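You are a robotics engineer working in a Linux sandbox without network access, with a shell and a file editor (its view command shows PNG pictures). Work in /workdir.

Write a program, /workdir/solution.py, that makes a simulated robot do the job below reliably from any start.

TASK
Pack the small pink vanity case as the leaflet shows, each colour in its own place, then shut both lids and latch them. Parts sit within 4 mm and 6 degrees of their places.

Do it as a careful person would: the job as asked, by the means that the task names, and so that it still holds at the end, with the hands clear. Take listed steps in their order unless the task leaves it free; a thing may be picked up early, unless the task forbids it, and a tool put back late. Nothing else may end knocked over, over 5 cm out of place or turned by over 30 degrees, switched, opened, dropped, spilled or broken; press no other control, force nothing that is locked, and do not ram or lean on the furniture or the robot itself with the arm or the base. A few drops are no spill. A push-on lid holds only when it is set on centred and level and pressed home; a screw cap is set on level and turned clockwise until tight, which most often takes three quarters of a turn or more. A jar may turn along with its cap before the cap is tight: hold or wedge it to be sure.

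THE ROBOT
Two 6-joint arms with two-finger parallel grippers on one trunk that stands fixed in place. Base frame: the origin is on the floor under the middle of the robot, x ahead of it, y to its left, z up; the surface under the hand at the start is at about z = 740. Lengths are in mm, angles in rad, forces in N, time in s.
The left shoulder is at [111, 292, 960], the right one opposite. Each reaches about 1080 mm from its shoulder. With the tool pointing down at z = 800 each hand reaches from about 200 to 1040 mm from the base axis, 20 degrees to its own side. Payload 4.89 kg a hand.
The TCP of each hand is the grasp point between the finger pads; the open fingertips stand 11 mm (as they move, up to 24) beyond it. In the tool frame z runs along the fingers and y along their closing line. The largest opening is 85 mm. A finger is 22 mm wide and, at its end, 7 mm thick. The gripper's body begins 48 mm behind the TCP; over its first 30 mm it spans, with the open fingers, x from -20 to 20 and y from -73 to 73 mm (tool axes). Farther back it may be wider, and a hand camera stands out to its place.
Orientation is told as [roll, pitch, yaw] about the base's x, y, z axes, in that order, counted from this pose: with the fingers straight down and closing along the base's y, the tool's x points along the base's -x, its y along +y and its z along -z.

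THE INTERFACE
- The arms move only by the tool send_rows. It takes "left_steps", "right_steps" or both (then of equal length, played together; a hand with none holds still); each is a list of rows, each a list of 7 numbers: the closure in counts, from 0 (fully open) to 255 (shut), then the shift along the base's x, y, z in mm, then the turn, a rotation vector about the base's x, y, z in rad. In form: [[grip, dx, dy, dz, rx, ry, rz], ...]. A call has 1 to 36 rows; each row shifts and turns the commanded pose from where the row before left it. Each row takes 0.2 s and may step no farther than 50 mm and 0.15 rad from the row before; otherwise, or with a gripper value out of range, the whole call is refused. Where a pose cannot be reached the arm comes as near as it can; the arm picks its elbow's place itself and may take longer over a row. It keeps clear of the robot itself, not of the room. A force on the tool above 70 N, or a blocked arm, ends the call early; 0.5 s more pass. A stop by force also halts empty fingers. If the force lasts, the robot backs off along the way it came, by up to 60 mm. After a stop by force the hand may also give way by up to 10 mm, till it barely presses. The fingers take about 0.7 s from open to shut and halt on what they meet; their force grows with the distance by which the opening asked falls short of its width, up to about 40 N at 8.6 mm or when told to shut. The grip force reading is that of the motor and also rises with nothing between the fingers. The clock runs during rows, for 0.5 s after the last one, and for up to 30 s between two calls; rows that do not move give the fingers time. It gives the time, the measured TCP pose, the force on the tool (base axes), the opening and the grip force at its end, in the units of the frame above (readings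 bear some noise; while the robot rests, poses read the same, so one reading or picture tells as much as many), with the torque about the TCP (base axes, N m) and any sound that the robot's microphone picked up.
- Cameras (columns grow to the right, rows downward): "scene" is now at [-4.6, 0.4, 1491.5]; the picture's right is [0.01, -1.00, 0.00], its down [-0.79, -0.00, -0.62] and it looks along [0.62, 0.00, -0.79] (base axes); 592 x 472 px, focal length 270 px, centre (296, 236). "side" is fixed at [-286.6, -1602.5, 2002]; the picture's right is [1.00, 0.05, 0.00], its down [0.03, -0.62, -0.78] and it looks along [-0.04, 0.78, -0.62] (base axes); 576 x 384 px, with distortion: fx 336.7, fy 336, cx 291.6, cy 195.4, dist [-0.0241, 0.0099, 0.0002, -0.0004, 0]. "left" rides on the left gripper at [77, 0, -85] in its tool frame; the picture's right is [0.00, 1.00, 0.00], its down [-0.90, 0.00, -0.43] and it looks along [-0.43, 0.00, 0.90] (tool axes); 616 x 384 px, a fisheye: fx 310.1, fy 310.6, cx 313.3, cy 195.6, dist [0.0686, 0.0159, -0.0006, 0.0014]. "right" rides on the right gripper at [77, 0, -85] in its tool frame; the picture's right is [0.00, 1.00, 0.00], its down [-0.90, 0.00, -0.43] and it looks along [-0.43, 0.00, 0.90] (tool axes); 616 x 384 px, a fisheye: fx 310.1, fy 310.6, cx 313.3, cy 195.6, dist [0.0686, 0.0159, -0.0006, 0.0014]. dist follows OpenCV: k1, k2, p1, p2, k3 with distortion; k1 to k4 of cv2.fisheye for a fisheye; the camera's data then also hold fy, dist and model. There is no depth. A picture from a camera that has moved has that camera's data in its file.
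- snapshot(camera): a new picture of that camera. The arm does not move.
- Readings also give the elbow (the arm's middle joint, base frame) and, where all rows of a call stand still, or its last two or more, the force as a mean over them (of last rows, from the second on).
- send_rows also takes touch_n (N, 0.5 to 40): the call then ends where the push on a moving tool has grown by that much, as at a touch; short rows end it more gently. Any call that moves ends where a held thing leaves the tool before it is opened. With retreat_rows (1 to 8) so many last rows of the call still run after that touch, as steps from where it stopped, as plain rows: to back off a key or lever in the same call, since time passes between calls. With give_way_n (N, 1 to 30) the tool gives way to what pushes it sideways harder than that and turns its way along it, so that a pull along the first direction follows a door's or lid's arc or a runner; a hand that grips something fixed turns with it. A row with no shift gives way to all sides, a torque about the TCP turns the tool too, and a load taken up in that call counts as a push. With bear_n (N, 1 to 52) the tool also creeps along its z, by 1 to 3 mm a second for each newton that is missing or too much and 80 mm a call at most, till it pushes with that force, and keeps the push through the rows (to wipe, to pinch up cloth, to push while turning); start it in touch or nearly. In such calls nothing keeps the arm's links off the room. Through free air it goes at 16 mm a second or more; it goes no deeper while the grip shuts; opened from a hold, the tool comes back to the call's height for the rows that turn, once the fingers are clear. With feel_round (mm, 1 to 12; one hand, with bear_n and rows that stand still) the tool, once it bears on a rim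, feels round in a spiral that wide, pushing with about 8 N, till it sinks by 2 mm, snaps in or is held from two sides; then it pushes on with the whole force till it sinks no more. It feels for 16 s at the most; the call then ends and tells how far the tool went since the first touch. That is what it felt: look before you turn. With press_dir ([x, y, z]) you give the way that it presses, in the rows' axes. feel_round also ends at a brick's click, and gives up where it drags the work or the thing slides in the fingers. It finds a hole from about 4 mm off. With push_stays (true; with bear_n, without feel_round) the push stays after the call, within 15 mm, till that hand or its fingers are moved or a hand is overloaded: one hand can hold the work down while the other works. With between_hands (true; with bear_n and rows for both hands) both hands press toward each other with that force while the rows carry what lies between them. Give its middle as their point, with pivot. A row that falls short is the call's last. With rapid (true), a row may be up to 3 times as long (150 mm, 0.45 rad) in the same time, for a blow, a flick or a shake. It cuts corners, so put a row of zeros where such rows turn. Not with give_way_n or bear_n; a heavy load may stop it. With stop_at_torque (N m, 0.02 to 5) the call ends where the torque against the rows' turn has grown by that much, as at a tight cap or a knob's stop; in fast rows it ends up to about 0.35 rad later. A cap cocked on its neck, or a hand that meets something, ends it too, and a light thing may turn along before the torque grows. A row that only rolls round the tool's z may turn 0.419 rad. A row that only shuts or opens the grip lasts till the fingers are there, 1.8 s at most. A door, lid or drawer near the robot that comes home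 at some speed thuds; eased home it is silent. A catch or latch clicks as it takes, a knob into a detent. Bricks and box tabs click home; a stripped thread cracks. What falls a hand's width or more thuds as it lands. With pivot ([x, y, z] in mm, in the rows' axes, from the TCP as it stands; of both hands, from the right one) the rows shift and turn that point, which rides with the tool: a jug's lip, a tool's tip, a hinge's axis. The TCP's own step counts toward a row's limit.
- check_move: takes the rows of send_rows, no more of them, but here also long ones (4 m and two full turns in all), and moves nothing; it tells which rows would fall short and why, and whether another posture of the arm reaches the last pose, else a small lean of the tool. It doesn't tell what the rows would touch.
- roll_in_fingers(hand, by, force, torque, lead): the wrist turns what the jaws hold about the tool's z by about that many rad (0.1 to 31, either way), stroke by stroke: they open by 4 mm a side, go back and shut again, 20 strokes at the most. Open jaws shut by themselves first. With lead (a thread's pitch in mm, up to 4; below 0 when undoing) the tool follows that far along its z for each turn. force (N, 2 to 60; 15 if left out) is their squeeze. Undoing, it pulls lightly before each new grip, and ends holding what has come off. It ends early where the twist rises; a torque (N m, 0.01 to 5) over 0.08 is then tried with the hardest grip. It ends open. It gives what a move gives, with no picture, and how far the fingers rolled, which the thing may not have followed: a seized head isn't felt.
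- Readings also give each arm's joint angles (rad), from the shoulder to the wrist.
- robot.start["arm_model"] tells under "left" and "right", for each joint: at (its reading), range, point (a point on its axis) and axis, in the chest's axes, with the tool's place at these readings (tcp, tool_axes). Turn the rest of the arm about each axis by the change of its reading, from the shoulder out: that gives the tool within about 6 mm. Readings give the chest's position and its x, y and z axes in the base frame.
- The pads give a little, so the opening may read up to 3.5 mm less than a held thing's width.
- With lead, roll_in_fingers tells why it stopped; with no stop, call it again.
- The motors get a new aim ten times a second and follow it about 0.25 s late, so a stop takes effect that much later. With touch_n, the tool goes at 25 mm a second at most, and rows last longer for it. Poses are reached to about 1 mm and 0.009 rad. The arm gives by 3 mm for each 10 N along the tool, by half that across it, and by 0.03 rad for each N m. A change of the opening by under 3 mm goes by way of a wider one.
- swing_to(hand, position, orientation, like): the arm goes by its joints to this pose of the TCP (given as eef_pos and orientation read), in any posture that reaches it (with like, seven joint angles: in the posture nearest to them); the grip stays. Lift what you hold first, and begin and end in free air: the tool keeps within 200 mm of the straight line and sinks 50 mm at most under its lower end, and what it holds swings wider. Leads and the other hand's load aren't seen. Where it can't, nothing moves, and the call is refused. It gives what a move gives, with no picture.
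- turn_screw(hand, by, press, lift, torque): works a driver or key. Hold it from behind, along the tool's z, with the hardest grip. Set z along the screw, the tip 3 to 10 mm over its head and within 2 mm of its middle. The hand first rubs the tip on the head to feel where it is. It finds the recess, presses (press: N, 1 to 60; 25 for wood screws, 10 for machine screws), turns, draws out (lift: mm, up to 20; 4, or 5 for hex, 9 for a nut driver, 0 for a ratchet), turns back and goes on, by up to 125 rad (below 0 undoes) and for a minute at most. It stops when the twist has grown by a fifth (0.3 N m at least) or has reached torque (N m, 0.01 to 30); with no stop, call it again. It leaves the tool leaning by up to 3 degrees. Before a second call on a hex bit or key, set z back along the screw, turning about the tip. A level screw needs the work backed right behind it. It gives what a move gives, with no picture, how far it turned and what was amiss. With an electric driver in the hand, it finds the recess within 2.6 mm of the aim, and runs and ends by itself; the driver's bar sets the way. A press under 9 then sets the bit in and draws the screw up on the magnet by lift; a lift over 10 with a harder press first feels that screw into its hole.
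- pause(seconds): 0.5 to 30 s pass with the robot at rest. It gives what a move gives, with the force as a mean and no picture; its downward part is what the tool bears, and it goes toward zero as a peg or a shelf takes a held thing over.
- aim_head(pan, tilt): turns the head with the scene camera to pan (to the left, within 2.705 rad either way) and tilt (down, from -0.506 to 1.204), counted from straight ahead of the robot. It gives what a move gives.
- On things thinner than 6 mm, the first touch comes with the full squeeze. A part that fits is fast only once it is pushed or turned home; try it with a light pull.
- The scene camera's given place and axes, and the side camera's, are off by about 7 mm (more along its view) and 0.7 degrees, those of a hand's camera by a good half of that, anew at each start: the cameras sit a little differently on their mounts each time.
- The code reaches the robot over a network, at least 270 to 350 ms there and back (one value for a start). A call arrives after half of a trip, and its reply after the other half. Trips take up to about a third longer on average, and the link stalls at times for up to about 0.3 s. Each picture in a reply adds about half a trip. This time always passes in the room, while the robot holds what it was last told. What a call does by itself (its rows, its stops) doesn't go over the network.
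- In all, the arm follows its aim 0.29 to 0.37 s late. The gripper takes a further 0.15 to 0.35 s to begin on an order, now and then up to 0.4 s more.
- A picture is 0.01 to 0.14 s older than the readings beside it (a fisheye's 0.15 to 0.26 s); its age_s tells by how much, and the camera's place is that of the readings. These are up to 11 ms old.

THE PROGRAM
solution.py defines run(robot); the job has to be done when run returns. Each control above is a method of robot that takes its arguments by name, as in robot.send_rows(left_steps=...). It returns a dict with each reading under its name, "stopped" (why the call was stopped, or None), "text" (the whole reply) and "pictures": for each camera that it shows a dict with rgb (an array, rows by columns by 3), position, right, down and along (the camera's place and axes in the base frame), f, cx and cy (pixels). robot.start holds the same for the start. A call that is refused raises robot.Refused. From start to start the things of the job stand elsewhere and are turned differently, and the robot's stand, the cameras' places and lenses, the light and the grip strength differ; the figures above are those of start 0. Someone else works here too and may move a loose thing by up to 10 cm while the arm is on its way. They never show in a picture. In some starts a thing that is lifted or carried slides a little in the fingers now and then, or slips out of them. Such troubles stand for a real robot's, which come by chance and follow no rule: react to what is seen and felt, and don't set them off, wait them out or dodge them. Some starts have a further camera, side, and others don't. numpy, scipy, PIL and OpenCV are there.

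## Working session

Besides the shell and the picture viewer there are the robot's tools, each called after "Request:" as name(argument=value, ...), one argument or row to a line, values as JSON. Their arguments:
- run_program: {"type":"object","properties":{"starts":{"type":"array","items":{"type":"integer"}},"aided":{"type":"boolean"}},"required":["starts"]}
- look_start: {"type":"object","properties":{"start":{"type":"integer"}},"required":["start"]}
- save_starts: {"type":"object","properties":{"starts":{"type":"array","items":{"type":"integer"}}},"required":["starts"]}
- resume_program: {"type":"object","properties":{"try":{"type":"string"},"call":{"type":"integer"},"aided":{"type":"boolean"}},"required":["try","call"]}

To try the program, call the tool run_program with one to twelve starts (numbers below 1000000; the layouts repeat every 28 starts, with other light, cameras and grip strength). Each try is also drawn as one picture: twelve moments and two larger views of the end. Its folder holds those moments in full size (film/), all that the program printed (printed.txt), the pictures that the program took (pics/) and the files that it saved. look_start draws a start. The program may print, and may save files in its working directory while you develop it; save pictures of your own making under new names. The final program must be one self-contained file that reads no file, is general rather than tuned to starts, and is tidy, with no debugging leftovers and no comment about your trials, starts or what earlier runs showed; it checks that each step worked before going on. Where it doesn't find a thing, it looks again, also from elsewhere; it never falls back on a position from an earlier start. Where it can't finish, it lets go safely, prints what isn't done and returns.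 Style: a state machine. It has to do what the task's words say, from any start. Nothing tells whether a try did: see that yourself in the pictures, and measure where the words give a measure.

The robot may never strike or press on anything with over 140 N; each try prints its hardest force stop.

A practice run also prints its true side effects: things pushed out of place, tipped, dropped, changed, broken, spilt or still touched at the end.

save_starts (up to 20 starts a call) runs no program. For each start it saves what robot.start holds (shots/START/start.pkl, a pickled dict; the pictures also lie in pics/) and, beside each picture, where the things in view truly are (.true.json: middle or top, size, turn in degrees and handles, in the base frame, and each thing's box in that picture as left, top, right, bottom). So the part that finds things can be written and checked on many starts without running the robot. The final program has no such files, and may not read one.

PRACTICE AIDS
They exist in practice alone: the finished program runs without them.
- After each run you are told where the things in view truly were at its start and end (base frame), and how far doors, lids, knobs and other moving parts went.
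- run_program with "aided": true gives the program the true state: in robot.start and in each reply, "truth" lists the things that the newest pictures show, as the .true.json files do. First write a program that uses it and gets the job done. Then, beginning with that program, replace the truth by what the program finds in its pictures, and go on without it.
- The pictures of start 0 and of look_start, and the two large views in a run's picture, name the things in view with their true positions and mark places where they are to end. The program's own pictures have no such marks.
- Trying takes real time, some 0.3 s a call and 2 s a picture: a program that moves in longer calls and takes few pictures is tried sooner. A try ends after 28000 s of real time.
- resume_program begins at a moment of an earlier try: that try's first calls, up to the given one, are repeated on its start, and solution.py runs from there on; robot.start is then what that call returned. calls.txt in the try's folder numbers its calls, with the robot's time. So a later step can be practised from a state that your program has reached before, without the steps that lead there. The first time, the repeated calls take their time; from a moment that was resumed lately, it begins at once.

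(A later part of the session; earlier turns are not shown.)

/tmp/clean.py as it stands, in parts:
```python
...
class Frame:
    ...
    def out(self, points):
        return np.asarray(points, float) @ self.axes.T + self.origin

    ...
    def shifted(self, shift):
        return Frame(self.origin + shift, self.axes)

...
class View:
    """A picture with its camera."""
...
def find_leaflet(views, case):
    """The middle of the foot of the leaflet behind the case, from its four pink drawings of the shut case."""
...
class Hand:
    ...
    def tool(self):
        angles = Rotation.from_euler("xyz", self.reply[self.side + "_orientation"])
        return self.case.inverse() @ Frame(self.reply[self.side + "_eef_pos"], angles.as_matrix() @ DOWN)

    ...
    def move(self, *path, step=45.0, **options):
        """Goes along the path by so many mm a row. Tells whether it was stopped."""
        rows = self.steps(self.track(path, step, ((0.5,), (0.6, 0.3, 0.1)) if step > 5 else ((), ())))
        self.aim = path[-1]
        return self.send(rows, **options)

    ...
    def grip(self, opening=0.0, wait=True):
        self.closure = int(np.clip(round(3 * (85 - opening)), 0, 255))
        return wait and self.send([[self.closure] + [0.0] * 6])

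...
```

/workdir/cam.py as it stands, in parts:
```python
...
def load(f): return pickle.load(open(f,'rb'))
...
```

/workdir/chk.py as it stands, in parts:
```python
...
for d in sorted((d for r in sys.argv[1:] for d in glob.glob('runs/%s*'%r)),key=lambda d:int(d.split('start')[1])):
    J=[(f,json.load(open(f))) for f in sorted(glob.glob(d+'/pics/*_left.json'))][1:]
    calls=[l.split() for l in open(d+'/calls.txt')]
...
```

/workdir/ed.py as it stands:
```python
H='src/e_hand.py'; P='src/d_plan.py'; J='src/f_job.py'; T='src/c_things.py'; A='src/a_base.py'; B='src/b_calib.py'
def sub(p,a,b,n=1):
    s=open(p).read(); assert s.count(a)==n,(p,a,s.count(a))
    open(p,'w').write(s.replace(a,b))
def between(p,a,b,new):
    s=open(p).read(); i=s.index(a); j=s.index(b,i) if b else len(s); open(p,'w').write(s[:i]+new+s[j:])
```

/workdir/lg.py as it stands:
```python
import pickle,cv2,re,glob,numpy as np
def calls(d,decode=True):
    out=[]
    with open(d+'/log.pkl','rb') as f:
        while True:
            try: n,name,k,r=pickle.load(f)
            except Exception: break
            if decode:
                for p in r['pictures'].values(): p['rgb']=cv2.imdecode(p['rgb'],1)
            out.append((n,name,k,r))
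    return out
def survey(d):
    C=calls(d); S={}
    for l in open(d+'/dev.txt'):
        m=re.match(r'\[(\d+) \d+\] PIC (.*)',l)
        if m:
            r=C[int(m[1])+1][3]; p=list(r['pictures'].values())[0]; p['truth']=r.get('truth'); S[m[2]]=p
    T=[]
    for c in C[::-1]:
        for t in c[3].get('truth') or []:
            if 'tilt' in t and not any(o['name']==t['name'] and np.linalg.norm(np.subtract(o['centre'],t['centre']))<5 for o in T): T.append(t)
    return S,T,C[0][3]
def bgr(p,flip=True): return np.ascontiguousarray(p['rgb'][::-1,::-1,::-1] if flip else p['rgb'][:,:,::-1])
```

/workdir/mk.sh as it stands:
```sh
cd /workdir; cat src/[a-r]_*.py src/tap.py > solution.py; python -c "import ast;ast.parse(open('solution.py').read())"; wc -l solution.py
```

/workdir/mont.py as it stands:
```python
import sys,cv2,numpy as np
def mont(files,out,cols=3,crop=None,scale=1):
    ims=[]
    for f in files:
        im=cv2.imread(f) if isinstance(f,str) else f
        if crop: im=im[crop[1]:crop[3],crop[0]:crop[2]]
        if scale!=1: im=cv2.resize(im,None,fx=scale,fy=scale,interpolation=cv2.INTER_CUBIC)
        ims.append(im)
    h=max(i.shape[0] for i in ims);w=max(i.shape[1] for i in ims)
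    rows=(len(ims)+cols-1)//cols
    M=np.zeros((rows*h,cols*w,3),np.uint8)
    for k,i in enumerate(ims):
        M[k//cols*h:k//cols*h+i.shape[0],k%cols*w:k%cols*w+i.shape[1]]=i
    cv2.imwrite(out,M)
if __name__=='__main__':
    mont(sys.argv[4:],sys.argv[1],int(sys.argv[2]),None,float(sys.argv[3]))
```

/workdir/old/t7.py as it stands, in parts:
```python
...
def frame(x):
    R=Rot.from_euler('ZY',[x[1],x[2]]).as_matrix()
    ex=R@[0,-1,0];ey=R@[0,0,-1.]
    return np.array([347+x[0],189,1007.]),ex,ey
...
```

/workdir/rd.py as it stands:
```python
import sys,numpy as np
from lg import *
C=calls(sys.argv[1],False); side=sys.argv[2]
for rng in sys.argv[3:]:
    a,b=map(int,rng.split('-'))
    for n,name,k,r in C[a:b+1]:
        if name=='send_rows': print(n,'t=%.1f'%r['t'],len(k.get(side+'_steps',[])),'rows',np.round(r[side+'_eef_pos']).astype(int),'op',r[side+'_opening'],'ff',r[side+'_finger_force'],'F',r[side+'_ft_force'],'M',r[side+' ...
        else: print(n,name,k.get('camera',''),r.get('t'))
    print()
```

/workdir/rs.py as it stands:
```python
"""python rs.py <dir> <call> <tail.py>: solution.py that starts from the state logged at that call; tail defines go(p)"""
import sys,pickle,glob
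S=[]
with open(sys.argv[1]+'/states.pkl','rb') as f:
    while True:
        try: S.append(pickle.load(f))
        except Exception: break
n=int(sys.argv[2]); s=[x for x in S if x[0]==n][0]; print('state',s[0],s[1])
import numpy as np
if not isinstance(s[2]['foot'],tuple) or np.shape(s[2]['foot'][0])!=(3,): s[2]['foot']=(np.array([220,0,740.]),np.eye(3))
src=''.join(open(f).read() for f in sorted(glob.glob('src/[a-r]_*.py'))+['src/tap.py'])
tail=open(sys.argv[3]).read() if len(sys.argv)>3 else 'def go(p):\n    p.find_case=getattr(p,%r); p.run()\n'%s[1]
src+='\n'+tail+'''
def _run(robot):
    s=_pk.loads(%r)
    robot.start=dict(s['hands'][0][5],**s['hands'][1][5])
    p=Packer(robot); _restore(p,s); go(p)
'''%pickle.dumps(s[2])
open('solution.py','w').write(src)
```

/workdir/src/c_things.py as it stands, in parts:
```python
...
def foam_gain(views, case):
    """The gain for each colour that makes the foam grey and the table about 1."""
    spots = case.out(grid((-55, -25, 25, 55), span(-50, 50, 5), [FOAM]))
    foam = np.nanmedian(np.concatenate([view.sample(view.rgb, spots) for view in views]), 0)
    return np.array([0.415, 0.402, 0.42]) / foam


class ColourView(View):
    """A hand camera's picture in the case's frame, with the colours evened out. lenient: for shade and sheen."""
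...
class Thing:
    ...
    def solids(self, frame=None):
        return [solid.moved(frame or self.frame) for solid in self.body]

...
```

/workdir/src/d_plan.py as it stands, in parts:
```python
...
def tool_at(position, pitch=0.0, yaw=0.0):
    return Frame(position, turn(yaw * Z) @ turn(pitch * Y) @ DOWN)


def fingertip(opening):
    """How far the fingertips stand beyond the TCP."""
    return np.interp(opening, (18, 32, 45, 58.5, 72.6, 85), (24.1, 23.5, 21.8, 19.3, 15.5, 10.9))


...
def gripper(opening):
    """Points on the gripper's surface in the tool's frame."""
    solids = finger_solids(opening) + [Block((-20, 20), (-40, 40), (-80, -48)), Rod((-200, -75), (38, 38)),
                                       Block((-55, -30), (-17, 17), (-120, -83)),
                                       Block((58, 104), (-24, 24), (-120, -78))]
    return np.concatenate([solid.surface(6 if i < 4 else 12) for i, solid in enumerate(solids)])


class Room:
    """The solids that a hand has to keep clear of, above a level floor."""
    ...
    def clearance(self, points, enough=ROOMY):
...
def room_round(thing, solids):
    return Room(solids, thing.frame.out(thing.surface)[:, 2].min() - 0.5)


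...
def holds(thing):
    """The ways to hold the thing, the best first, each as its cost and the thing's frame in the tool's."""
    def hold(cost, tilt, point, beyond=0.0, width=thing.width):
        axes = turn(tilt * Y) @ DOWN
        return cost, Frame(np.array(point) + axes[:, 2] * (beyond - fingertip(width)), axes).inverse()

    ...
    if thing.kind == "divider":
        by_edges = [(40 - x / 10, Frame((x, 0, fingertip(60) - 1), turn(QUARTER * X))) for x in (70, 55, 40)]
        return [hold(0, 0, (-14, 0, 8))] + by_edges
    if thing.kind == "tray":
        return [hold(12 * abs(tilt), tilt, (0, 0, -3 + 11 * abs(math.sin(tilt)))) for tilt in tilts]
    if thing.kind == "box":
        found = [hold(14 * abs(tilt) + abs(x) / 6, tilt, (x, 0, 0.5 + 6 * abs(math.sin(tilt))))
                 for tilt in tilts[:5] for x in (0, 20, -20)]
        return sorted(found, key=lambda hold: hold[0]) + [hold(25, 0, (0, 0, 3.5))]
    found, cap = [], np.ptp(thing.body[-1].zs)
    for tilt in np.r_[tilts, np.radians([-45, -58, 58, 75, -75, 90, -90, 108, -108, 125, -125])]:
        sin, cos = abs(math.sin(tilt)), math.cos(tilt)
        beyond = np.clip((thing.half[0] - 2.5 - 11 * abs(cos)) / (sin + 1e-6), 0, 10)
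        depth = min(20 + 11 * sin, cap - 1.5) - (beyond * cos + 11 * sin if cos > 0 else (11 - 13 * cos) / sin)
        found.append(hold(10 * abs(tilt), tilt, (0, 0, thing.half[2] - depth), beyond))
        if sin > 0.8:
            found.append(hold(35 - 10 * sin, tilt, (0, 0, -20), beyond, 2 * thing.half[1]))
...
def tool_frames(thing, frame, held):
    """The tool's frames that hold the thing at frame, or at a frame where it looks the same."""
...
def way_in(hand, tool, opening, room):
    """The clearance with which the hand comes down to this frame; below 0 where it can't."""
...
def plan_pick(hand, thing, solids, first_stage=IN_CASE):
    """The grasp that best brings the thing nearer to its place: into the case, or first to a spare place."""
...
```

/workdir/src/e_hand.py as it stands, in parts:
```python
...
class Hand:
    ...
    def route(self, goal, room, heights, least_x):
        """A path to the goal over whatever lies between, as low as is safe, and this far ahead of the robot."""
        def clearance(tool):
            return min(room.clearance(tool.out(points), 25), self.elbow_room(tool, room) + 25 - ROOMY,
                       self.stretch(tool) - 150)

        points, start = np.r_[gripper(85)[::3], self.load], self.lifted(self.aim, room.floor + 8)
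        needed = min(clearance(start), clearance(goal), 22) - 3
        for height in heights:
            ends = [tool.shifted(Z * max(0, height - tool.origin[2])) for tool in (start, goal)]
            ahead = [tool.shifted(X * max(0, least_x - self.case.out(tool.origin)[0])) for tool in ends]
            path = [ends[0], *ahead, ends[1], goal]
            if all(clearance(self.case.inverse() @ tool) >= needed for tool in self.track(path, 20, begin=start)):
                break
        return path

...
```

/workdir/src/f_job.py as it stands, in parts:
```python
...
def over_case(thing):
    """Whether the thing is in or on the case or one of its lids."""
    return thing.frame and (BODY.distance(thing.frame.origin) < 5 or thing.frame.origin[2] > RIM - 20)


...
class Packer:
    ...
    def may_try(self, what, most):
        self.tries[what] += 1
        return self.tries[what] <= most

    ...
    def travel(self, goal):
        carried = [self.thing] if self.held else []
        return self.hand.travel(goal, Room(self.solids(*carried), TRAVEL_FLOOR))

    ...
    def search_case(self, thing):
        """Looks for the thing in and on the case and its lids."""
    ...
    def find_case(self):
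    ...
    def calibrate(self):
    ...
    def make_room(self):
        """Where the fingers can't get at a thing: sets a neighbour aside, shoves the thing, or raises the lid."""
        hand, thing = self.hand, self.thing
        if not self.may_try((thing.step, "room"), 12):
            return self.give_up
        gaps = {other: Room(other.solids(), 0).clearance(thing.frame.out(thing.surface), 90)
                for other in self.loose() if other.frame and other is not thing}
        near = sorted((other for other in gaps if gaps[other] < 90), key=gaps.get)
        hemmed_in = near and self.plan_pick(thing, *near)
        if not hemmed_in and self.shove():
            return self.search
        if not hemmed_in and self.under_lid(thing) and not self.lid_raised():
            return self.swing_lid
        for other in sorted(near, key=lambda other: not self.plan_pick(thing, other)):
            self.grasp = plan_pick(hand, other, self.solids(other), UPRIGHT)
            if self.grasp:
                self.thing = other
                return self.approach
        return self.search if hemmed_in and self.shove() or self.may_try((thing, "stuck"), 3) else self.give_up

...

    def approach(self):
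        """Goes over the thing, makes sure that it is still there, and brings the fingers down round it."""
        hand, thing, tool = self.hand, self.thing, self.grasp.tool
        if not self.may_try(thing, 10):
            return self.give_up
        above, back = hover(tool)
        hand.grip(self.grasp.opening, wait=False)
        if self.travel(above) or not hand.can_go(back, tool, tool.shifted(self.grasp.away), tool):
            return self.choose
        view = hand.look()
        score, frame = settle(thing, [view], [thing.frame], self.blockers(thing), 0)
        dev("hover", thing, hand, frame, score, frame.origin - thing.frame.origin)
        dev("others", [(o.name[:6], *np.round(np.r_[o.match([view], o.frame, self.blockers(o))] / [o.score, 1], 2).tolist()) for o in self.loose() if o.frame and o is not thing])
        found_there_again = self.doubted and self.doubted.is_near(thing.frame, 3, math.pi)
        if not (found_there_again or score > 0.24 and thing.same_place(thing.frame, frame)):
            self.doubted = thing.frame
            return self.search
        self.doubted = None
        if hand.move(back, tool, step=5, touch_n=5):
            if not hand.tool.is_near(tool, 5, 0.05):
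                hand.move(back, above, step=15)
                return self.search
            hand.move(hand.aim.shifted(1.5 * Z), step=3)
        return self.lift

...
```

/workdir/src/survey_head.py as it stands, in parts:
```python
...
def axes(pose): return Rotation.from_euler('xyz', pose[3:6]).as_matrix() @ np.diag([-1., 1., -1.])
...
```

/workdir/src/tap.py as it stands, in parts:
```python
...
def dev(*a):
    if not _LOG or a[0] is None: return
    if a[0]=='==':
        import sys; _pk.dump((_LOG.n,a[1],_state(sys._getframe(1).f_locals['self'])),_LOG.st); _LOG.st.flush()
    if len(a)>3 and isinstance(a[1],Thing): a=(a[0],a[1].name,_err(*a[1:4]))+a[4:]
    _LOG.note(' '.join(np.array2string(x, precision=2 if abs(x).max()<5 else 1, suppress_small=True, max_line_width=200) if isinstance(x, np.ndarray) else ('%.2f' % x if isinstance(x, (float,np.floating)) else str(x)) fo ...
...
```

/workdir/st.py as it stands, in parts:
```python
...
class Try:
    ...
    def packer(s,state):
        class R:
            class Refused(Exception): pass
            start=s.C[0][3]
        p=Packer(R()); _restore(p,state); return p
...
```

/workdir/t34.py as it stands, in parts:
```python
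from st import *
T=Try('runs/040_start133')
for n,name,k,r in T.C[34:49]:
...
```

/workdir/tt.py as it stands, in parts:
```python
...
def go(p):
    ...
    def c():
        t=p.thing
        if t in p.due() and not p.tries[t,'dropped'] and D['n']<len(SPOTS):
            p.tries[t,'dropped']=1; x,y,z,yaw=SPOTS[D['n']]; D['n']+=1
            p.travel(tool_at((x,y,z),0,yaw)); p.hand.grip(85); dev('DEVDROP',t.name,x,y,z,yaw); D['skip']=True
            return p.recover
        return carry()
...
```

```bash
cd /workdir; cat > e1.py <<'E'
from ed import *
sub(P,"+ [hold(25, 0, (0, 0, 3.5))]","+ [hold(7 * z, 0, (0, 0, z)) for z in (3.5, 5.5, 7)]")
E
PYTHONPATH=. python e1.py; cat runs/041_start142/pics/440_left.json | head -c 600; cat > t37.py <<'E'
from st import *
import json
d='runs/041_start142/pics/'
def pic(f):
    j=json.load(open(f)); j['rgb']=cv2.imread(f.replace('.json','.png'))[:,:,::-1].copy(); return j
L=[f for f in sorted(glob.glob(d+'*_left.json'))][1:]
S=sorted(glob.glob(d+'*_scene.json'))
case=find_case(View(pic(S[1]))); views=[View(pic(f)) for f in L[:6]]
fit=calibrate(views,case); print(fit[0].origin)
T=Try('runs/040_start133'); p=T.packer(T.S[-1][2]); h=p.hand=p.left
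h.case,h.mount,h.gain=fit[0],fit[1],foam_gain(views,fit[0]); p.leaflet=find_leaflet(views,fit[0])
g,le,t,w=p.things[-4:]; g.frame=g.place; g.packed=True; t.frame=None
V=[ColourView(pic(d+n+'_left.json'),h.mount,h.case,h.gain,[],True) for n in ('440','443','446')]
p.look_from=lambda *a,**k: V
NOTE.verbose=True
p.search_case(t); print(t.frame.origin,t.frame.axes[:,2])
gr=p.plan_pick(t); print(gr and (gr.tool.origin,gr.tool.axes[:,2]))
sol=p.solids(t); room=room_round(t,sol)
for c,held in holds(t)[-3:]:
    print(c,[(round(float(room.clearance(tool.out(gripper(58)))),1),round(float(way_in(h,tool,58,room)),1)) for tool in tool_frames(t,t.frame,held)])
E
export OMP_NUM_THREADS=1 OPENBLAS_NUM_THREADS=1; timeout 500 python t37.py
```

```text
{"position": [651.2, 8.3, 1048.6], "right": [0.9485, -0.317, -0.0006], "down": [-0.2865, -0.8579, 0.4265], "along": [-0.1358, -0.4043, -0.9045], "f": 310.1, "cx": 313.3, "cy": 195.6, "fy": 310.6, "dist": [0.0686, 0.0159, -0.0006, 0.0014], "model": "fisheye", "age_s": 0.17}[582.36 -94.17   0.  ]
     found inside lilac box at [-57.4 114.4 855.9] 0.80
[-57.38 114.38 855.9 ] [0.   0.12 0.99]
     plan lilac box NONE
None
24.5 [(-1.7, -1.7), (-1.7, -1.7)]
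38.5 [(-0.1, -0.2), (-0.1, -0.2)]
49 [(1.0, -1.4), (1.0, -1.4)]
```

```bash
cd /workdir; cat > e1.py <<'E'
from ed import *
sub(P,"+ [hold(7 * z, 0, (0, 0, z)) for z in (3.5, 5.5, 7)]","+ [hold(25, 0, (0, 0, 3.5))]")
E
PYTHONPATH=. python e1.py; cp -r src old/src_v10; cat > e1.py <<'E'
from ed import *
sub(J,'''        gaps = {other: Room(''','''        if thing.kind == "box" and over_case(thing) and thing.frame.axes[2, 2] > 0.85 and self.may_try("drag", 4):
            return self.drag
        gaps = {other: Room(''')
sub(J,'''    def approach(self):''','''    def drag(self):
        """Lays the shut fingertips on a box that lies astray over the case, and draws it toward its place."""
        hand, thing = self.hand, self.thing
        top = tool_at(thing.frame.origin + Z * (fingertip(0) + thing.half[2]))
        way = np.clip(thing.place.origin - thing.frame.origin, (-20, -70, 0), (20, 70, 0))
        hand.grip(wait=False)
        if not self.travel(top.shifted(40 * Z)):
            if hand.move(top.shifted(-6 * Z), step=2, touch_n=2.5):
                hand.move(hand.aim.shifted(way), step=1.5, bear_n=3)
                dev("dragged", hand.tool.origin, hand.force)
                hand.aim = hand.tool
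            hand.move(hand.aim.shifted(60 * Z), step=15)
            dev("after", hand.tool.origin - hand.aim.origin)
        self.inspected = False
        return self.search

    def approach(self):''')
E
PYTHONPATH=. python e1.py; (echo "SPOTS=[(-55,112,885,0),(-50,108,885,0.1),(40,116,885,-0.15)]"; cat trough_tail.py) | sed "s/if t in p.due() and not p.tries/if t.kind=='box' and t in p.due() and not p.tries/" > tt.py; python rs.py runs/038_start133 266 tt.py
```

```text
state 266 choose
```

Request:
resume_program(
  try="038_start133",
  call=266,
  aided=true,
)

```text
start 133: the program crashed; ended at 631 s after 9 calls; force stops 0; side effects: none; picture: runs/045_start133/film.png
truly, at the start (base frame, mm): case divider middle [646.0, -467.0, 776.0], turned -90.0 degrees; case divider middle [684.0, -467.0, 776.0], turned -90.0 degrees; matte lip colour middle [433.0, 303.0, 782.0], turned 28.0 degrees; matte lip colour middle [472.0, 346.0, 776.0], turned -176.0 degrees; matte lip colour middle [433.0, 129.0, 782.0], turned -88.0 degrees; matte lip colour middle [372.0, -50.0, 782.0], turned 48.0 degrees; nail lacquer middle [778.0, 343.0, 776.0], turned 65.0 degrees; nail lacquer middle [496.0, 409.0, 776.0], turned -139.0 degrees; nail lacquer middle [488.0, 197.0, 782.0], turned 129.0 degrees; skin tint middle [359.0, 350.0, 776.0], turned -147.0 degrees; skin tint middle [579.0, 258.0, 782.0], turned -94.0 degrees; small lift-out tray middle [516.0, -450.0, 766.0], turned -176.0 degrees; wispy lash box middle [521.0, 95.0, 756.0], turned -92.0 degrees; cotton pad box middle [643.0, 196.0, 756.0], turned -90.0 degrees; brow palette middle [643.0, 119.0, 756.0], turned -90.0 degrees; hoop earring box middle [809.0, 175.0, 750.0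], turned -55.0 degrees
truly, at the end (base frame, mm): case divider middle [573.0, -144.0, 781.0], turned 90.0 degrees; case divider middle [493.0, -145.0, 781.0], turned 90.0 degrees; matte lip colour middle [614.0, -82.0, 787.0], turned 127.0 degrees; matte lip colour middle [615.0, -123.0, 787.0], turned 169.0 degrees; matte lip colour middle [615.0, -165.0, 787.0], turned -74.0 degrees; matte lip colour middle [613.0, -207.0, 787.0], turned -44.0 degrees; nail lacquer middle [532.0, -89.0, 787.0], turned 155.0 degrees; nail lacquer middle [533.0, -145.0, 787.0], turned -155.0 degrees; nail lacquer middle [533.0, -202.0, 787.0], turned 53.0 degrees; skin tint middle [453.0, -105.0, 787.0], turned -178.0 degrees; skin tint middle [451.0, -186.0, 787.0], turned -94.0 degrees; small lift-out tray middle [509.0, -437.0, 766.0], turned -180.0 degrees; wispy lash box middle [521.0, 95.0, 756.0], turned -92.0 degrees; cotton pad box middle [643.0, 196.0, 756.0], turned -90.0 degrees; brow palette middle [643.0, 119.0, 756.0], turned -90.0 degrees; hoop earring box middle [809.0, 175.0, 750.0], turned -55.0 degrees
Traceback (most recent call last):
  File "solution.py", line 1859, in run
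    try: _run(_LOG)
         ~~~~^^^^^^
  File "solution.py", line 1900, in _run
    p=Packer(robot); _restore(p,s); go(p)
                                    ~~^^^
  File "solution.py", line 1895, in go
    p.find_case=p.choose; p.run()
                          ~~~~~^^
  File "solution.py", line 1258, in run
    state = state()
  File "solution.py", line 1884, in se
    _LOG.put=put; r=search(); _LOG.put=_n; D['skip']=False
                    ~~~~~~^^
  File "solution.py", line 1429, in search
    self.survey(TABLE_VIEWS[self.hand.side])
    ~~~~~~~~~~~^^^^^^^^^^^^^^^^^^^^^^^^^^^^^
  File "solution.py", line 1876, in sv
    survey(poses)
    ~~~~~~^^^^^^^
  File "solution.py", line 1330, in survey
    views, blockers = self.look_from(poses, lenient=False), [BODY] + self.screens()
                      ~~~~~~~~~~~~~~^^^^^^^^^^^^^^^^^^^^^^
  File "solution.py", line 1316, in look_from
    views.append(self.hand.look(lenient))
                 ~~~~~~~~~~~~~~^^^^^^^^^
  File "solution.py", line 1185, in look
    return ColourView(self.picture(), self.mount, self.case, self.gain, self.fingers(), lenient)
                      ~~~~~~~~~~~~^^
  File "solution.py", line 1179, in picture
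    return self.robot.snapshot(camera=self.side)["pictures"][self.side]
           ~~~~~~~~~~~~~~~~~~~^^^^^^^^^^^^^^^^^^
  File "solution.py", line 1848, in call
    r = getattr(s.r, name)(**k); s.n += 1; s.put(name, k, r)
                                           ~~~~~^^^^^^^^^^^^
  File "solution.py", line 1883, in put
    if r['pictures'] and (_TN.get(t.name) or t.name.split()[1]) in x['name']: seen[tuple(x['centre'])]=x
                                             ~~~~~~~~~~~~~~^^^
IndexError: list index out of range
```

```bash
cd /workdir; cut -c1-170 runs/045_start133/dev.txt | grep -v "others\|nominal\|fits\|== \|cpu\|STOP\|ends\|hover\|grip\|seat\|held" | sed -n '/DEVDROP/,$p' | uniq | head -50
```

```text
(no output)
```

```bash
cd /workdir; sed -i 's/t.name.split()\[1\]/(t.name+" tray").split()[1]/' tt.py trough_tail.py; python rs.py runs/038_start133 266 tt.py
```

```text
state 266 choose
```

Request:
resume_program(
  try="038_start133",
  call=266,
  aided=true,
)

```text
start 133: the program ran to its end; ended at 1005 s after 233 calls; force stops 0; side effects: none; picture: runs/046_start133/film.png
truly, at the start (base frame, mm): case divider middle [646.0, -467.0, 776.0], turned -90.0 degrees; case divider middle [684.0, -467.0, 776.0], turned -90.0 degrees; matte lip colour middle [433.0, 303.0, 782.0], turned 28.0 degrees; matte lip colour middle [472.0, 346.0, 776.0], turned -176.0 degrees; matte lip colour middle [433.0, 129.0, 782.0], turned -88.0 degrees; matte lip colour middle [372.0, -50.0, 782.0], turned 48.0 degrees; nail lacquer middle [778.0, 343.0, 776.0], turned 65.0 degrees; nail lacquer middle [496.0, 409.0, 776.0], turned -139.0 degrees; nail lacquer middle [488.0, 197.0, 782.0], turned 129.0 degrees; skin tint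 middle [359.0, 350.0, 776.0], turned -147.0 degrees; skin tint middle [579.0, 258.0, 782.0], turned -94.0 degrees; small lift-out tray middle [516.0, -450.0, 766.0], turned -176.0 degrees; wispy lash box middle [521.0, 95.0, 756.0], turned -92.0 degrees; cotton pad box middle [643.0, 196.0, 756.0], turned -90.0 degrees; brow palette middle [643.0, 119.0, 756.0], turned -90.0 degrees; hoop earring box middle [809.0, 175.0, 750.0], turned -55.0 degrees
truly, at the end (base frame, mm): case divider middle [451.0, -229.0, 781.0], turned 120.0 degrees; case divider middle [381.0, -267.0, 781.0], turned 120.0 degrees; matte lip colour middle [456.0, -154.0, 787.0], turned 159.0 degrees; matte lip colour middle [477.0, -190.0, 787.0], turned -163.0 degrees; matte lip colour middle [497.0, -226.0, 787.0], turned -44.0 degrees; matte lip colour middle [518.0, -263.0, 787.0], turned -14.0 degrees; nail lacquer middle [388.0, -199.0, 787.0], turned -178.0 degrees; nail lacquer middle [416.0, -248.0, 787.0], turned -126.0 degrees; nail lacquer middle [444.0, -296.0, 787.0], turned 82.0 degrees; skin tint middle [325.0, -253.0, 787.0], turned -154.0 degrees; skin tint middle [364.0, -323.0, 787.0], turned -66.0 degrees; small lift-out tray middle [417.0, -248.0, 849.0], turned -61.0 degrees; wispy lash box middle [519.0, 94.0, 756.0], turned -92.0 degrees; cotton pad box middle [479.0, -33.0, 776.0], turned -87.0 degrees; brow palette middle [586.0, -31.0, 756.0], turned -89.0 degrees; hoop earring box middle [480.0, -29.0, 756.0], turned -91.0 degrees
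The lemon box slipped out of the fingers and is looked for again.
The white box slipped out of the fingers and is looked for again.
The lilac box slipped out of the fingers and is looked for again.
Not done: green box, lemon box, lilac box, white box, left lid, right lid, back latch, front latch
```

```bash
cd /workdir; cut -c1-170 runs/046_start133/dev.txt | grep -v "others\|nominal\|fits\|== \|cpu\|STOP\|ends\|hover\|grip\|seat\|held" | sed -n '/DEVDROP/,$p' | uniq | head -50
```

```text
[54 709] DEVDROP lemon box -55 112 885 0
[54 709] DROPPED lemon box [-54.  115.  887.7]
[70 729] found inside lemon box at [-54.2  94.5 822.9] ERR [ -1.2 -21.5  66.9] tilt 63.5/0 dyaw -22.4 0.15
[85 760] found green box at [-13.2 238.1 755.9] ERR [ 0.8 -0.9 -0.1] tilt 1.0/0 dyaw 0.4 0.57
[85 760] found lemon box at [-23.6 642.7 752.7] ERR [ 29.4 526.7  -3.3] tilt 2.9/0 dyaw -89.8 0.09
[85 760] LANDED lemon box [-52.  116.3 756. ] tilt 0 yaw -91.00
[85 760] plan green box NONE
[85 760] plan lilac box 1 5.86 12.91 1.74 62 [22.3 -0.5 50.3]
[85 760] plan white box 0 0.00 12.74 7.43 62 [ 0.  0. 15.]
[95 782] heard: thud
[95 782] DEVDROP white box -50 108 885 0.10
[95 782] DROPPED white box [-49.6 109.7 885.1]
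[111 803] found inside white box at [-24.9   7.2 832. ] ERR [  27.1 -104.8   56. ] tilt 66.9/0 dyaw -67.1 0.56
[126 832] found lemon box at [-49.5 162.  752.3] ERR [ 3.5 46.  -3.7] tilt 1.0/0 dyaw -0.5 0.14
[126 832] found white box at [-19.2 186.  754.3] ERR [ 32.8  74.  -21.7] tilt 0.8/0 dyaw -7.3 0.38
[126 832] LANDED white box [-51.  112.3 776. ] tilt 0 yaw -85.00
[126 832] plan green box NONE
[126 832] plan lilac box 1 5.86 0.12 1.73 72 [22.3 -0.5 50.3]
[126 832] plan white box NONE
[136 855] DEVDROP lilac box 40 116 885 -0.15
[136 855] DROPPED lilac box [ 39.3 115.5 883.7]
[152 876] found inside lilac box at [ 36.7 115.9 830.5] ERR [-16.3   1.9  74.5] tilt 14.8/0 dyaw 0.6 0.20
[167 905] found lemon box at [-24.  663.  752.7] ERR [ 29.  547.   -3.3] tilt 1.2/0 dyaw 79.0 0.06
[167 905] found lilac box NONE 0.00
[167 905] LANDED lilac box [ 54.  114.3 756. ] tilt 0 yaw -89.00
[167 905] plan green box NONE
[167 905] plan white box NONE
[167 905] plan green box NONE
[167 905] plan white box NONE
[188 937] found green box at [-13.2 238.1 755.7] ERR [ 0.8 -0.9 -0.3] tilt 0.7/0 dyaw 0.2 0.62
[188 937] found lemon box at [-82.6 632.6 753. ] ERR [-29.6 516.6  -3. ] tilt 5.6/0 dyaw -5.9 0.08
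[188 937] found lilac box NONE 0.00
[188 937] LANDED green box [-13.  239.3 756. ] tilt 0 yaw -92.00
[188 937] plan green box NONE
[188 937] plan white box NONE
[188 937] plan green box NONE
[188 937] plan white box NONE
[209 967] found green box at [-13.3 238.  755.3] ERR [ 0.7 -1.  -0.7] tilt 0.5/0 dyaw 0.2 0.63
[209 967] found lemon box at [-85.7 625.4 752.9] ERR [-32.7 509.4  -3.1] tilt 1.9/0 dyaw -16.6 0.07
[209 967] found lilac box NONE 0.00
[209 967] LANDED green box [-13.  239.3 756. ] tilt 0 yaw -92.00
[209 967] plan green box NONE
[209 967] plan white box NONE
[209 967] plan green box NONE
[209 967] plan white box NONE
[230 998] found green box at [-13.2 238.  755.6] ERR [ 0.8 -1.  -0.4] tilt 0.8/0 dyaw 0.2 0.63
[230 998] found lemon box at [-91.3 668.5 754. ] ERR [-38.3 552.5  -2. ] tilt 3.6/0 dyaw 89.4 0.06
[230 998] found lilac box NONE 0.00
[230 998] LANDED green box [-13.  239.3 756. ] tilt 0 yaw -92.00
[230 998] plan green box NONE
```

```bash
cd /workdir; python rd.py runs/046_start133 left 50-54 | cut -c1-150; cat > t38.py <<'E'
from st import *
T=Try('runs/046_start133')
print(np.cumsum(np.array(T.C[53][2]['left_steps'])[:,1:4],0).round()+np.array(T.C[51][3]['left_eef_pos'])-[533,-145,0])
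for n,name,k,r in T.C[35:60]:
    for x in (r.get('truth') or []) if r['pictures'] else []:
        if 'tray' in x['name']: print(n,x['centre'],x['yaw'])
s=[x for x in T.S if x[0]==51][0]; p=T.packer(s[2]); h=p.hand
room=Room(p.solids(p.thing),830); print(room.clearance(tool_at((-55,112,885)).out(np.r_[gripper(85)[::3],h.load]),25))
E
python t38.py
```

```text
50 t=700.0 1 rows [807 174 773] op 51.3 ff 32.2 F [0.2, 1.2, 0.2] M [0.02, -0.03, 0.01]  []
51 t=702.6 8 rows [808 174 874] op 51.3 ff 32.4 F [0.4, 0.2, -0.2] M [0.01, -0.03, 0.0]  []
52 check_move  None
53 t=706.3 12 rows [478 -31 888] op 51.0 ff 32.4 F [5.9, 8.5, 2.3] M [-0.18, 0.22, 0.14]  []
54 t=708.9 1 rows [478 -30 888] op 84.2 ff 0.1 F [4.0, 4.3, -1.3] M [-0.06, 0.14, 0.17]  ['heard: thud']

[[257.9 308.  874.6]
 [222.9 286.  875.6]
 [187.9 264.  876.6]
 [152.9 243.  877.6]
 [117.9 221.  878.6]
 [ 82.9 199.  879.6]
 [ 47.9 177.  880.6]
 [ 12.9 155.  881.6]
 [-21.1 133.  883.6]
 [-42.1 120.  883.6]
 [-53.1 113.  883.6]
 [-56.1 111.  884.6]]
38 [533.0, -144.0, 849.0] -90.0
41 [533.0, -144.0, 849.0] -90.0
44 [533.0, -144.0, 849.0] -90.0
48 [533.0, -144.0, 849.0] -90.0
58 [417.0, -248.0, 849.0] -61.0
-17.43986725423004
```

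```bash
cd /workdir; cat > e2.py <<'E'
from ed import *
sub(H,'''        needed = min(clearance(start), clearance(goal), 22) - 3
''','''        needed = np.clip(min(clearance(start), clearance(goal)) - 3, 1, 19)
        dev("NARROW" if needed < 2 else None, clearance(start), clearance(goal), start.origin, goal.origin)
''')
E
PYTHONPATH=. python e2.py; python rs.py runs/038_start133 266 tt.py
```

```text
state 266 choose
```

Request:
resume_program(
  try="038_start133",
  call=266,
  aided=true,
)

```text
start 133: the program ran to its end; ended at 1295 s after 382 calls; force stops 0; side effects: none; picture: runs/047_start133/film.png
truly, at the start (base frame, mm): case divider middle [646.0, -467.0, 776.0], turned -90.0 degrees; case divider middle [684.0, -467.0, 776.0], turned -90.0 degrees; matte lip colour middle [433.0, 303.0, 782.0], turned 28.0 degrees; matte lip colour middle [472.0, 346.0, 776.0], turned -176.0 degrees; matte lip colour middle [433.0, 129.0, 782.0], turned -88.0 degrees; matte lip colour middle [372.0, -50.0, 782.0], turned 48.0 degrees; nail lacquer middle [778.0, 343.0, 776.0], turned 65.0 degrees; nail lacquer middle [496.0, 409.0, 776.0], turned -139.0 degrees; nail lacquer middle [488.0, 197.0, 782.0], turned 129.0 degrees; skin tint middle [359.0, 350.0, 776.0], turned -147.0 degrees; skin tint middle [579.0, 258.0, 782.0], turned -94.0 degrees; small lift-out tray middle [516.0, -450.0, 766.0], turned -176.0 degrees; wispy lash box middle [521.0, 95.0, 756.0], turned -92.0 degrees; cotton pad box middle [643.0, 196.0, 756.0], turned -90.0 degrees; brow palette middle [643.0, 119.0, 756.0], turned -90.0 degrees; hoop earring box middle [809.0, 175.0, 750.0], turned -55.0 degrees
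truly, at the end (base frame, mm): case divider middle [574.0, -152.0, 781.0], turned 91.0 degrees; case divider middle [494.0, -154.0, 781.0], turned 91.0 degrees; matte lip colour middle [614.0, -89.0, 787.0], turned 129.0 degrees; matte lip colour middle [616.0, -131.0, 787.0], turned 170.0 degrees; matte lip colour middle [616.0, -173.0, 787.0], turned -73.0 degrees; matte lip colour middle [616.0, -215.0, 787.0], turned -42.0 degrees; nail lacquer middle [532.0, -98.0, 787.0], turned 155.0 degrees; nail lacquer middle [534.0, -153.0, 787.0], turned -154.0 degrees; nail lacquer middle [535.0, -210.0, 787.0], turned 53.0 degrees; skin tint middle [454.0, -114.0, 787.0], turned -178.0 degrees; skin tint middle [452.0, -194.0, 787.0], turned -95.0 degrees; small lift-out tray middle [537.0, -156.0, 849.0], turned -89.0 degrees; wispy lash box middle [521.0, 95.0, 756.0], turned -92.0 degrees; cotton pad box middle [480.0, -94.0, 852.0], turned -90.0 degrees; brow palette middle [643.0, 119.0, 756.0], turned -90.0 degrees; hoop earring box middle [590.0, -191.0, 842.0], turned -90.0 degrees
The lemon box slipped out of the fingers and is looked for again.
The white box slipped out of the fingers and is looked for again.
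Not done: green box, lilac box, white box, left lid, right lid, back latch, front latch
```

```bash
cd /workdir; cut -c1-170 runs/047_start133/dev.txt | grep -v "others\|nominal\|fits\|== \|cpu\|STOP\|ends\|hover\|grip\|seat\|held" | sed -n '/DEVDROP/,$p' | uniq | head -50
```

```text
[56 713] DEVDROP lemon box -55 112 885 0
[56 713] DROPPED lemon box [-51.5 111.5 885.2]
[57 714] NARROW -17.39 25 [-55. 112. 885.] [ -6.2 130.  964.7]
[72 735] found inside lemon box at [-53.2 109.5 836.9] ERR [ -1.2  -2.5 -16.1] tilt 7.2/45 dyaw -0.6 0.60
[72 735] LANDED lemon box [-51.  112.3 853. ] tilt 45 yaw -90.00
[72 735] plan lemon box NONE
[72 735] NARROW 25 -3.48 [  8.9   0.  981.6] [-53.2 109.5 911. ]
[77 760] MISS [ -0.6  -0.5 -19.6]
[77 760] dragged [-33.1  39.2 878.1] [1.  0.3 0.1]
[78 762] after [ 0.6  0.4 -0.1]
[93 781] found inside lemon box at [-38.7  62.4 852.3] ERR [0.3 0.4 0.3] tilt 24.6/25 dyaw -0.3 0.85
[93 781] LANDED lemon box [-38.   62.3 852. ] tilt 25 yaw -90.00
[93 781] plan lemon box NONE
[98 805] MISS [  0.1   3.9 -30.3]
[98 805] dragged [-17.9  -4.  858.2] [-1.7 11.9  1.5]
[99 807] after [-0.71 -3.8   0.8 ]
[114 826] found inside lemon box at [-40.   34.6 841.6] ERR [ 0.  -0.4 -0.4] tilt 0.9/0 dyaw 0.4 0.80
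[114 826] LANDED lemon box [-39.   35.3 842. ] tilt 0 yaw -78.00
[114 826] plan lemon box 0 0.00 18.02 8.97 72 [ 0.  0. 15.]
[121 843] NARROW -2.72 18.97 [-39.9  34.9 880.6] [ 56.1 -42.7 897.9]
[136 866] sits lemon box at [ 56.5 -44.1 842.3] ERR [-0.5 -0.1  0.3] tilt 0.0/0 dyaw -0.0 0.80 [-0.38 -1.36 -0.  ] 1
[136 866] plan green box NONE
[136 866] plan lilac box 0 6.27 12.75 10.14 62 [11.3 -0.5 53.8]
[136 866] plan white box 0 0.00 12.74 8.04 62 [ 0.  0. 15.]
[143 882] NARROW 25 -17.32 [110.3 341.  873.5] [-50. 108. 885.]
[146 890] DEVDROP white box -50 108 885 0.10
[146 890] DROPPED white box [-52.9 108.5 885.4]
[147 892] NARROW -16.60 25 [-50. 108. 885.] [ -6.2 130.  964.7]
[162 912] found inside white box at [-50.7 105.3 856.7] ERR [ 0.3  0.3 -0.3] tilt 6.5/7 dyaw -0.2 0.91
[162 912] LANDED white box [-50.  105.3 857. ] tilt 7 yaw -89.00
[162 912] plan white box NONE
[167 936] MISS [ -0.2   0.6 -30.9]
[167 936] dragged [-58.9  35.5 860.2] [ 0.3 -0.3 -0.3]
[168 938] after [-0.4  0.5  0.2]
[183 957] found inside white box at [-52.4 101.9 855.1] ERR [-0.4 -0.1  0.1] tilt 22.1/22 dyaw -0.2 0.83
[183 957] LANDED white box [-51.  102.3 855. ] tilt 22 yaw -89.00
[183 957] plan white box NONE
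[188 981] MISS [ -0.6   0.1 -15.6]
[188 981] dragged [-58.7  31.9 876. ] [ 0.4 -0.7  0.1]
[189 983] after [-0.  -1.4  0. ]
[204 1002] found inside white box at [-56.5  60.  846.6] ERR [-0.5  2.  -7.4] tilt 2.3/30 dyaw -0.0 0.72
[204 1002] LANDED white box [-55.   58.3 854. ] tilt 30 yaw -89.00
[204 1002] plan white box 0 25 15.40 4.57 72 [ -0. -80.  14.]
[227 1041] found inside white box at [-56.   55.3 844.9] ERR [-1.   0.3 -8.1] tilt 4.4/27 dyaw -0.1 0.73
[227 1041] LANDED white box [-54.   55.3 853. ] tilt 27 yaw -89.00
[227 1041] plan white box 0 0.00 25.56 8.04 72 [-0.4  4.2 54.8]
[246 1069] found inside white box at [-55.8  55.3 845.1] ERR [-0.8  0.3 -7.9] tilt 3.6/27 dyaw -0.3 0.75
[246 1069] LANDED white box [-54.   55.3 853. ] tilt 27 yaw -89.00
[246 1069] plan white box 0 0.00 24.56 8.04 72 [ 0.8  3.4 54.9]
[269 1107] found inside white box at [-54.6  57.1 846.9] ERR [-0.6  2.1 -6.1] tilt 2.3/27 dyaw -0.5 0.74
```

```bash
cd /workdir; cp old/src_v10/f_job.py src/f_job.py; diff -r src old/src_v10; python fin.py /tmp/clean.py; sh mk.sh; cp -r src old/src_v11; df -h . | tail -1
```

```text
diff -r src/e_hand.py old/src_v10/e_hand.py
131,132c131
<         needed = np.clip(min(clearance(start), clearance(goal)) - 3, 1, 19)
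<         dev("NARROW" if needed < 2 else None, clearance(start), clearance(goal), start.origin, goal.origin)
---
>         needed = min(clearance(start), clearance(goal), 22) - 3
unused: []
undefined: set()
1742 lines
1844 solution.py
/dev/vda        252G  4.5G   77G   6% /
```

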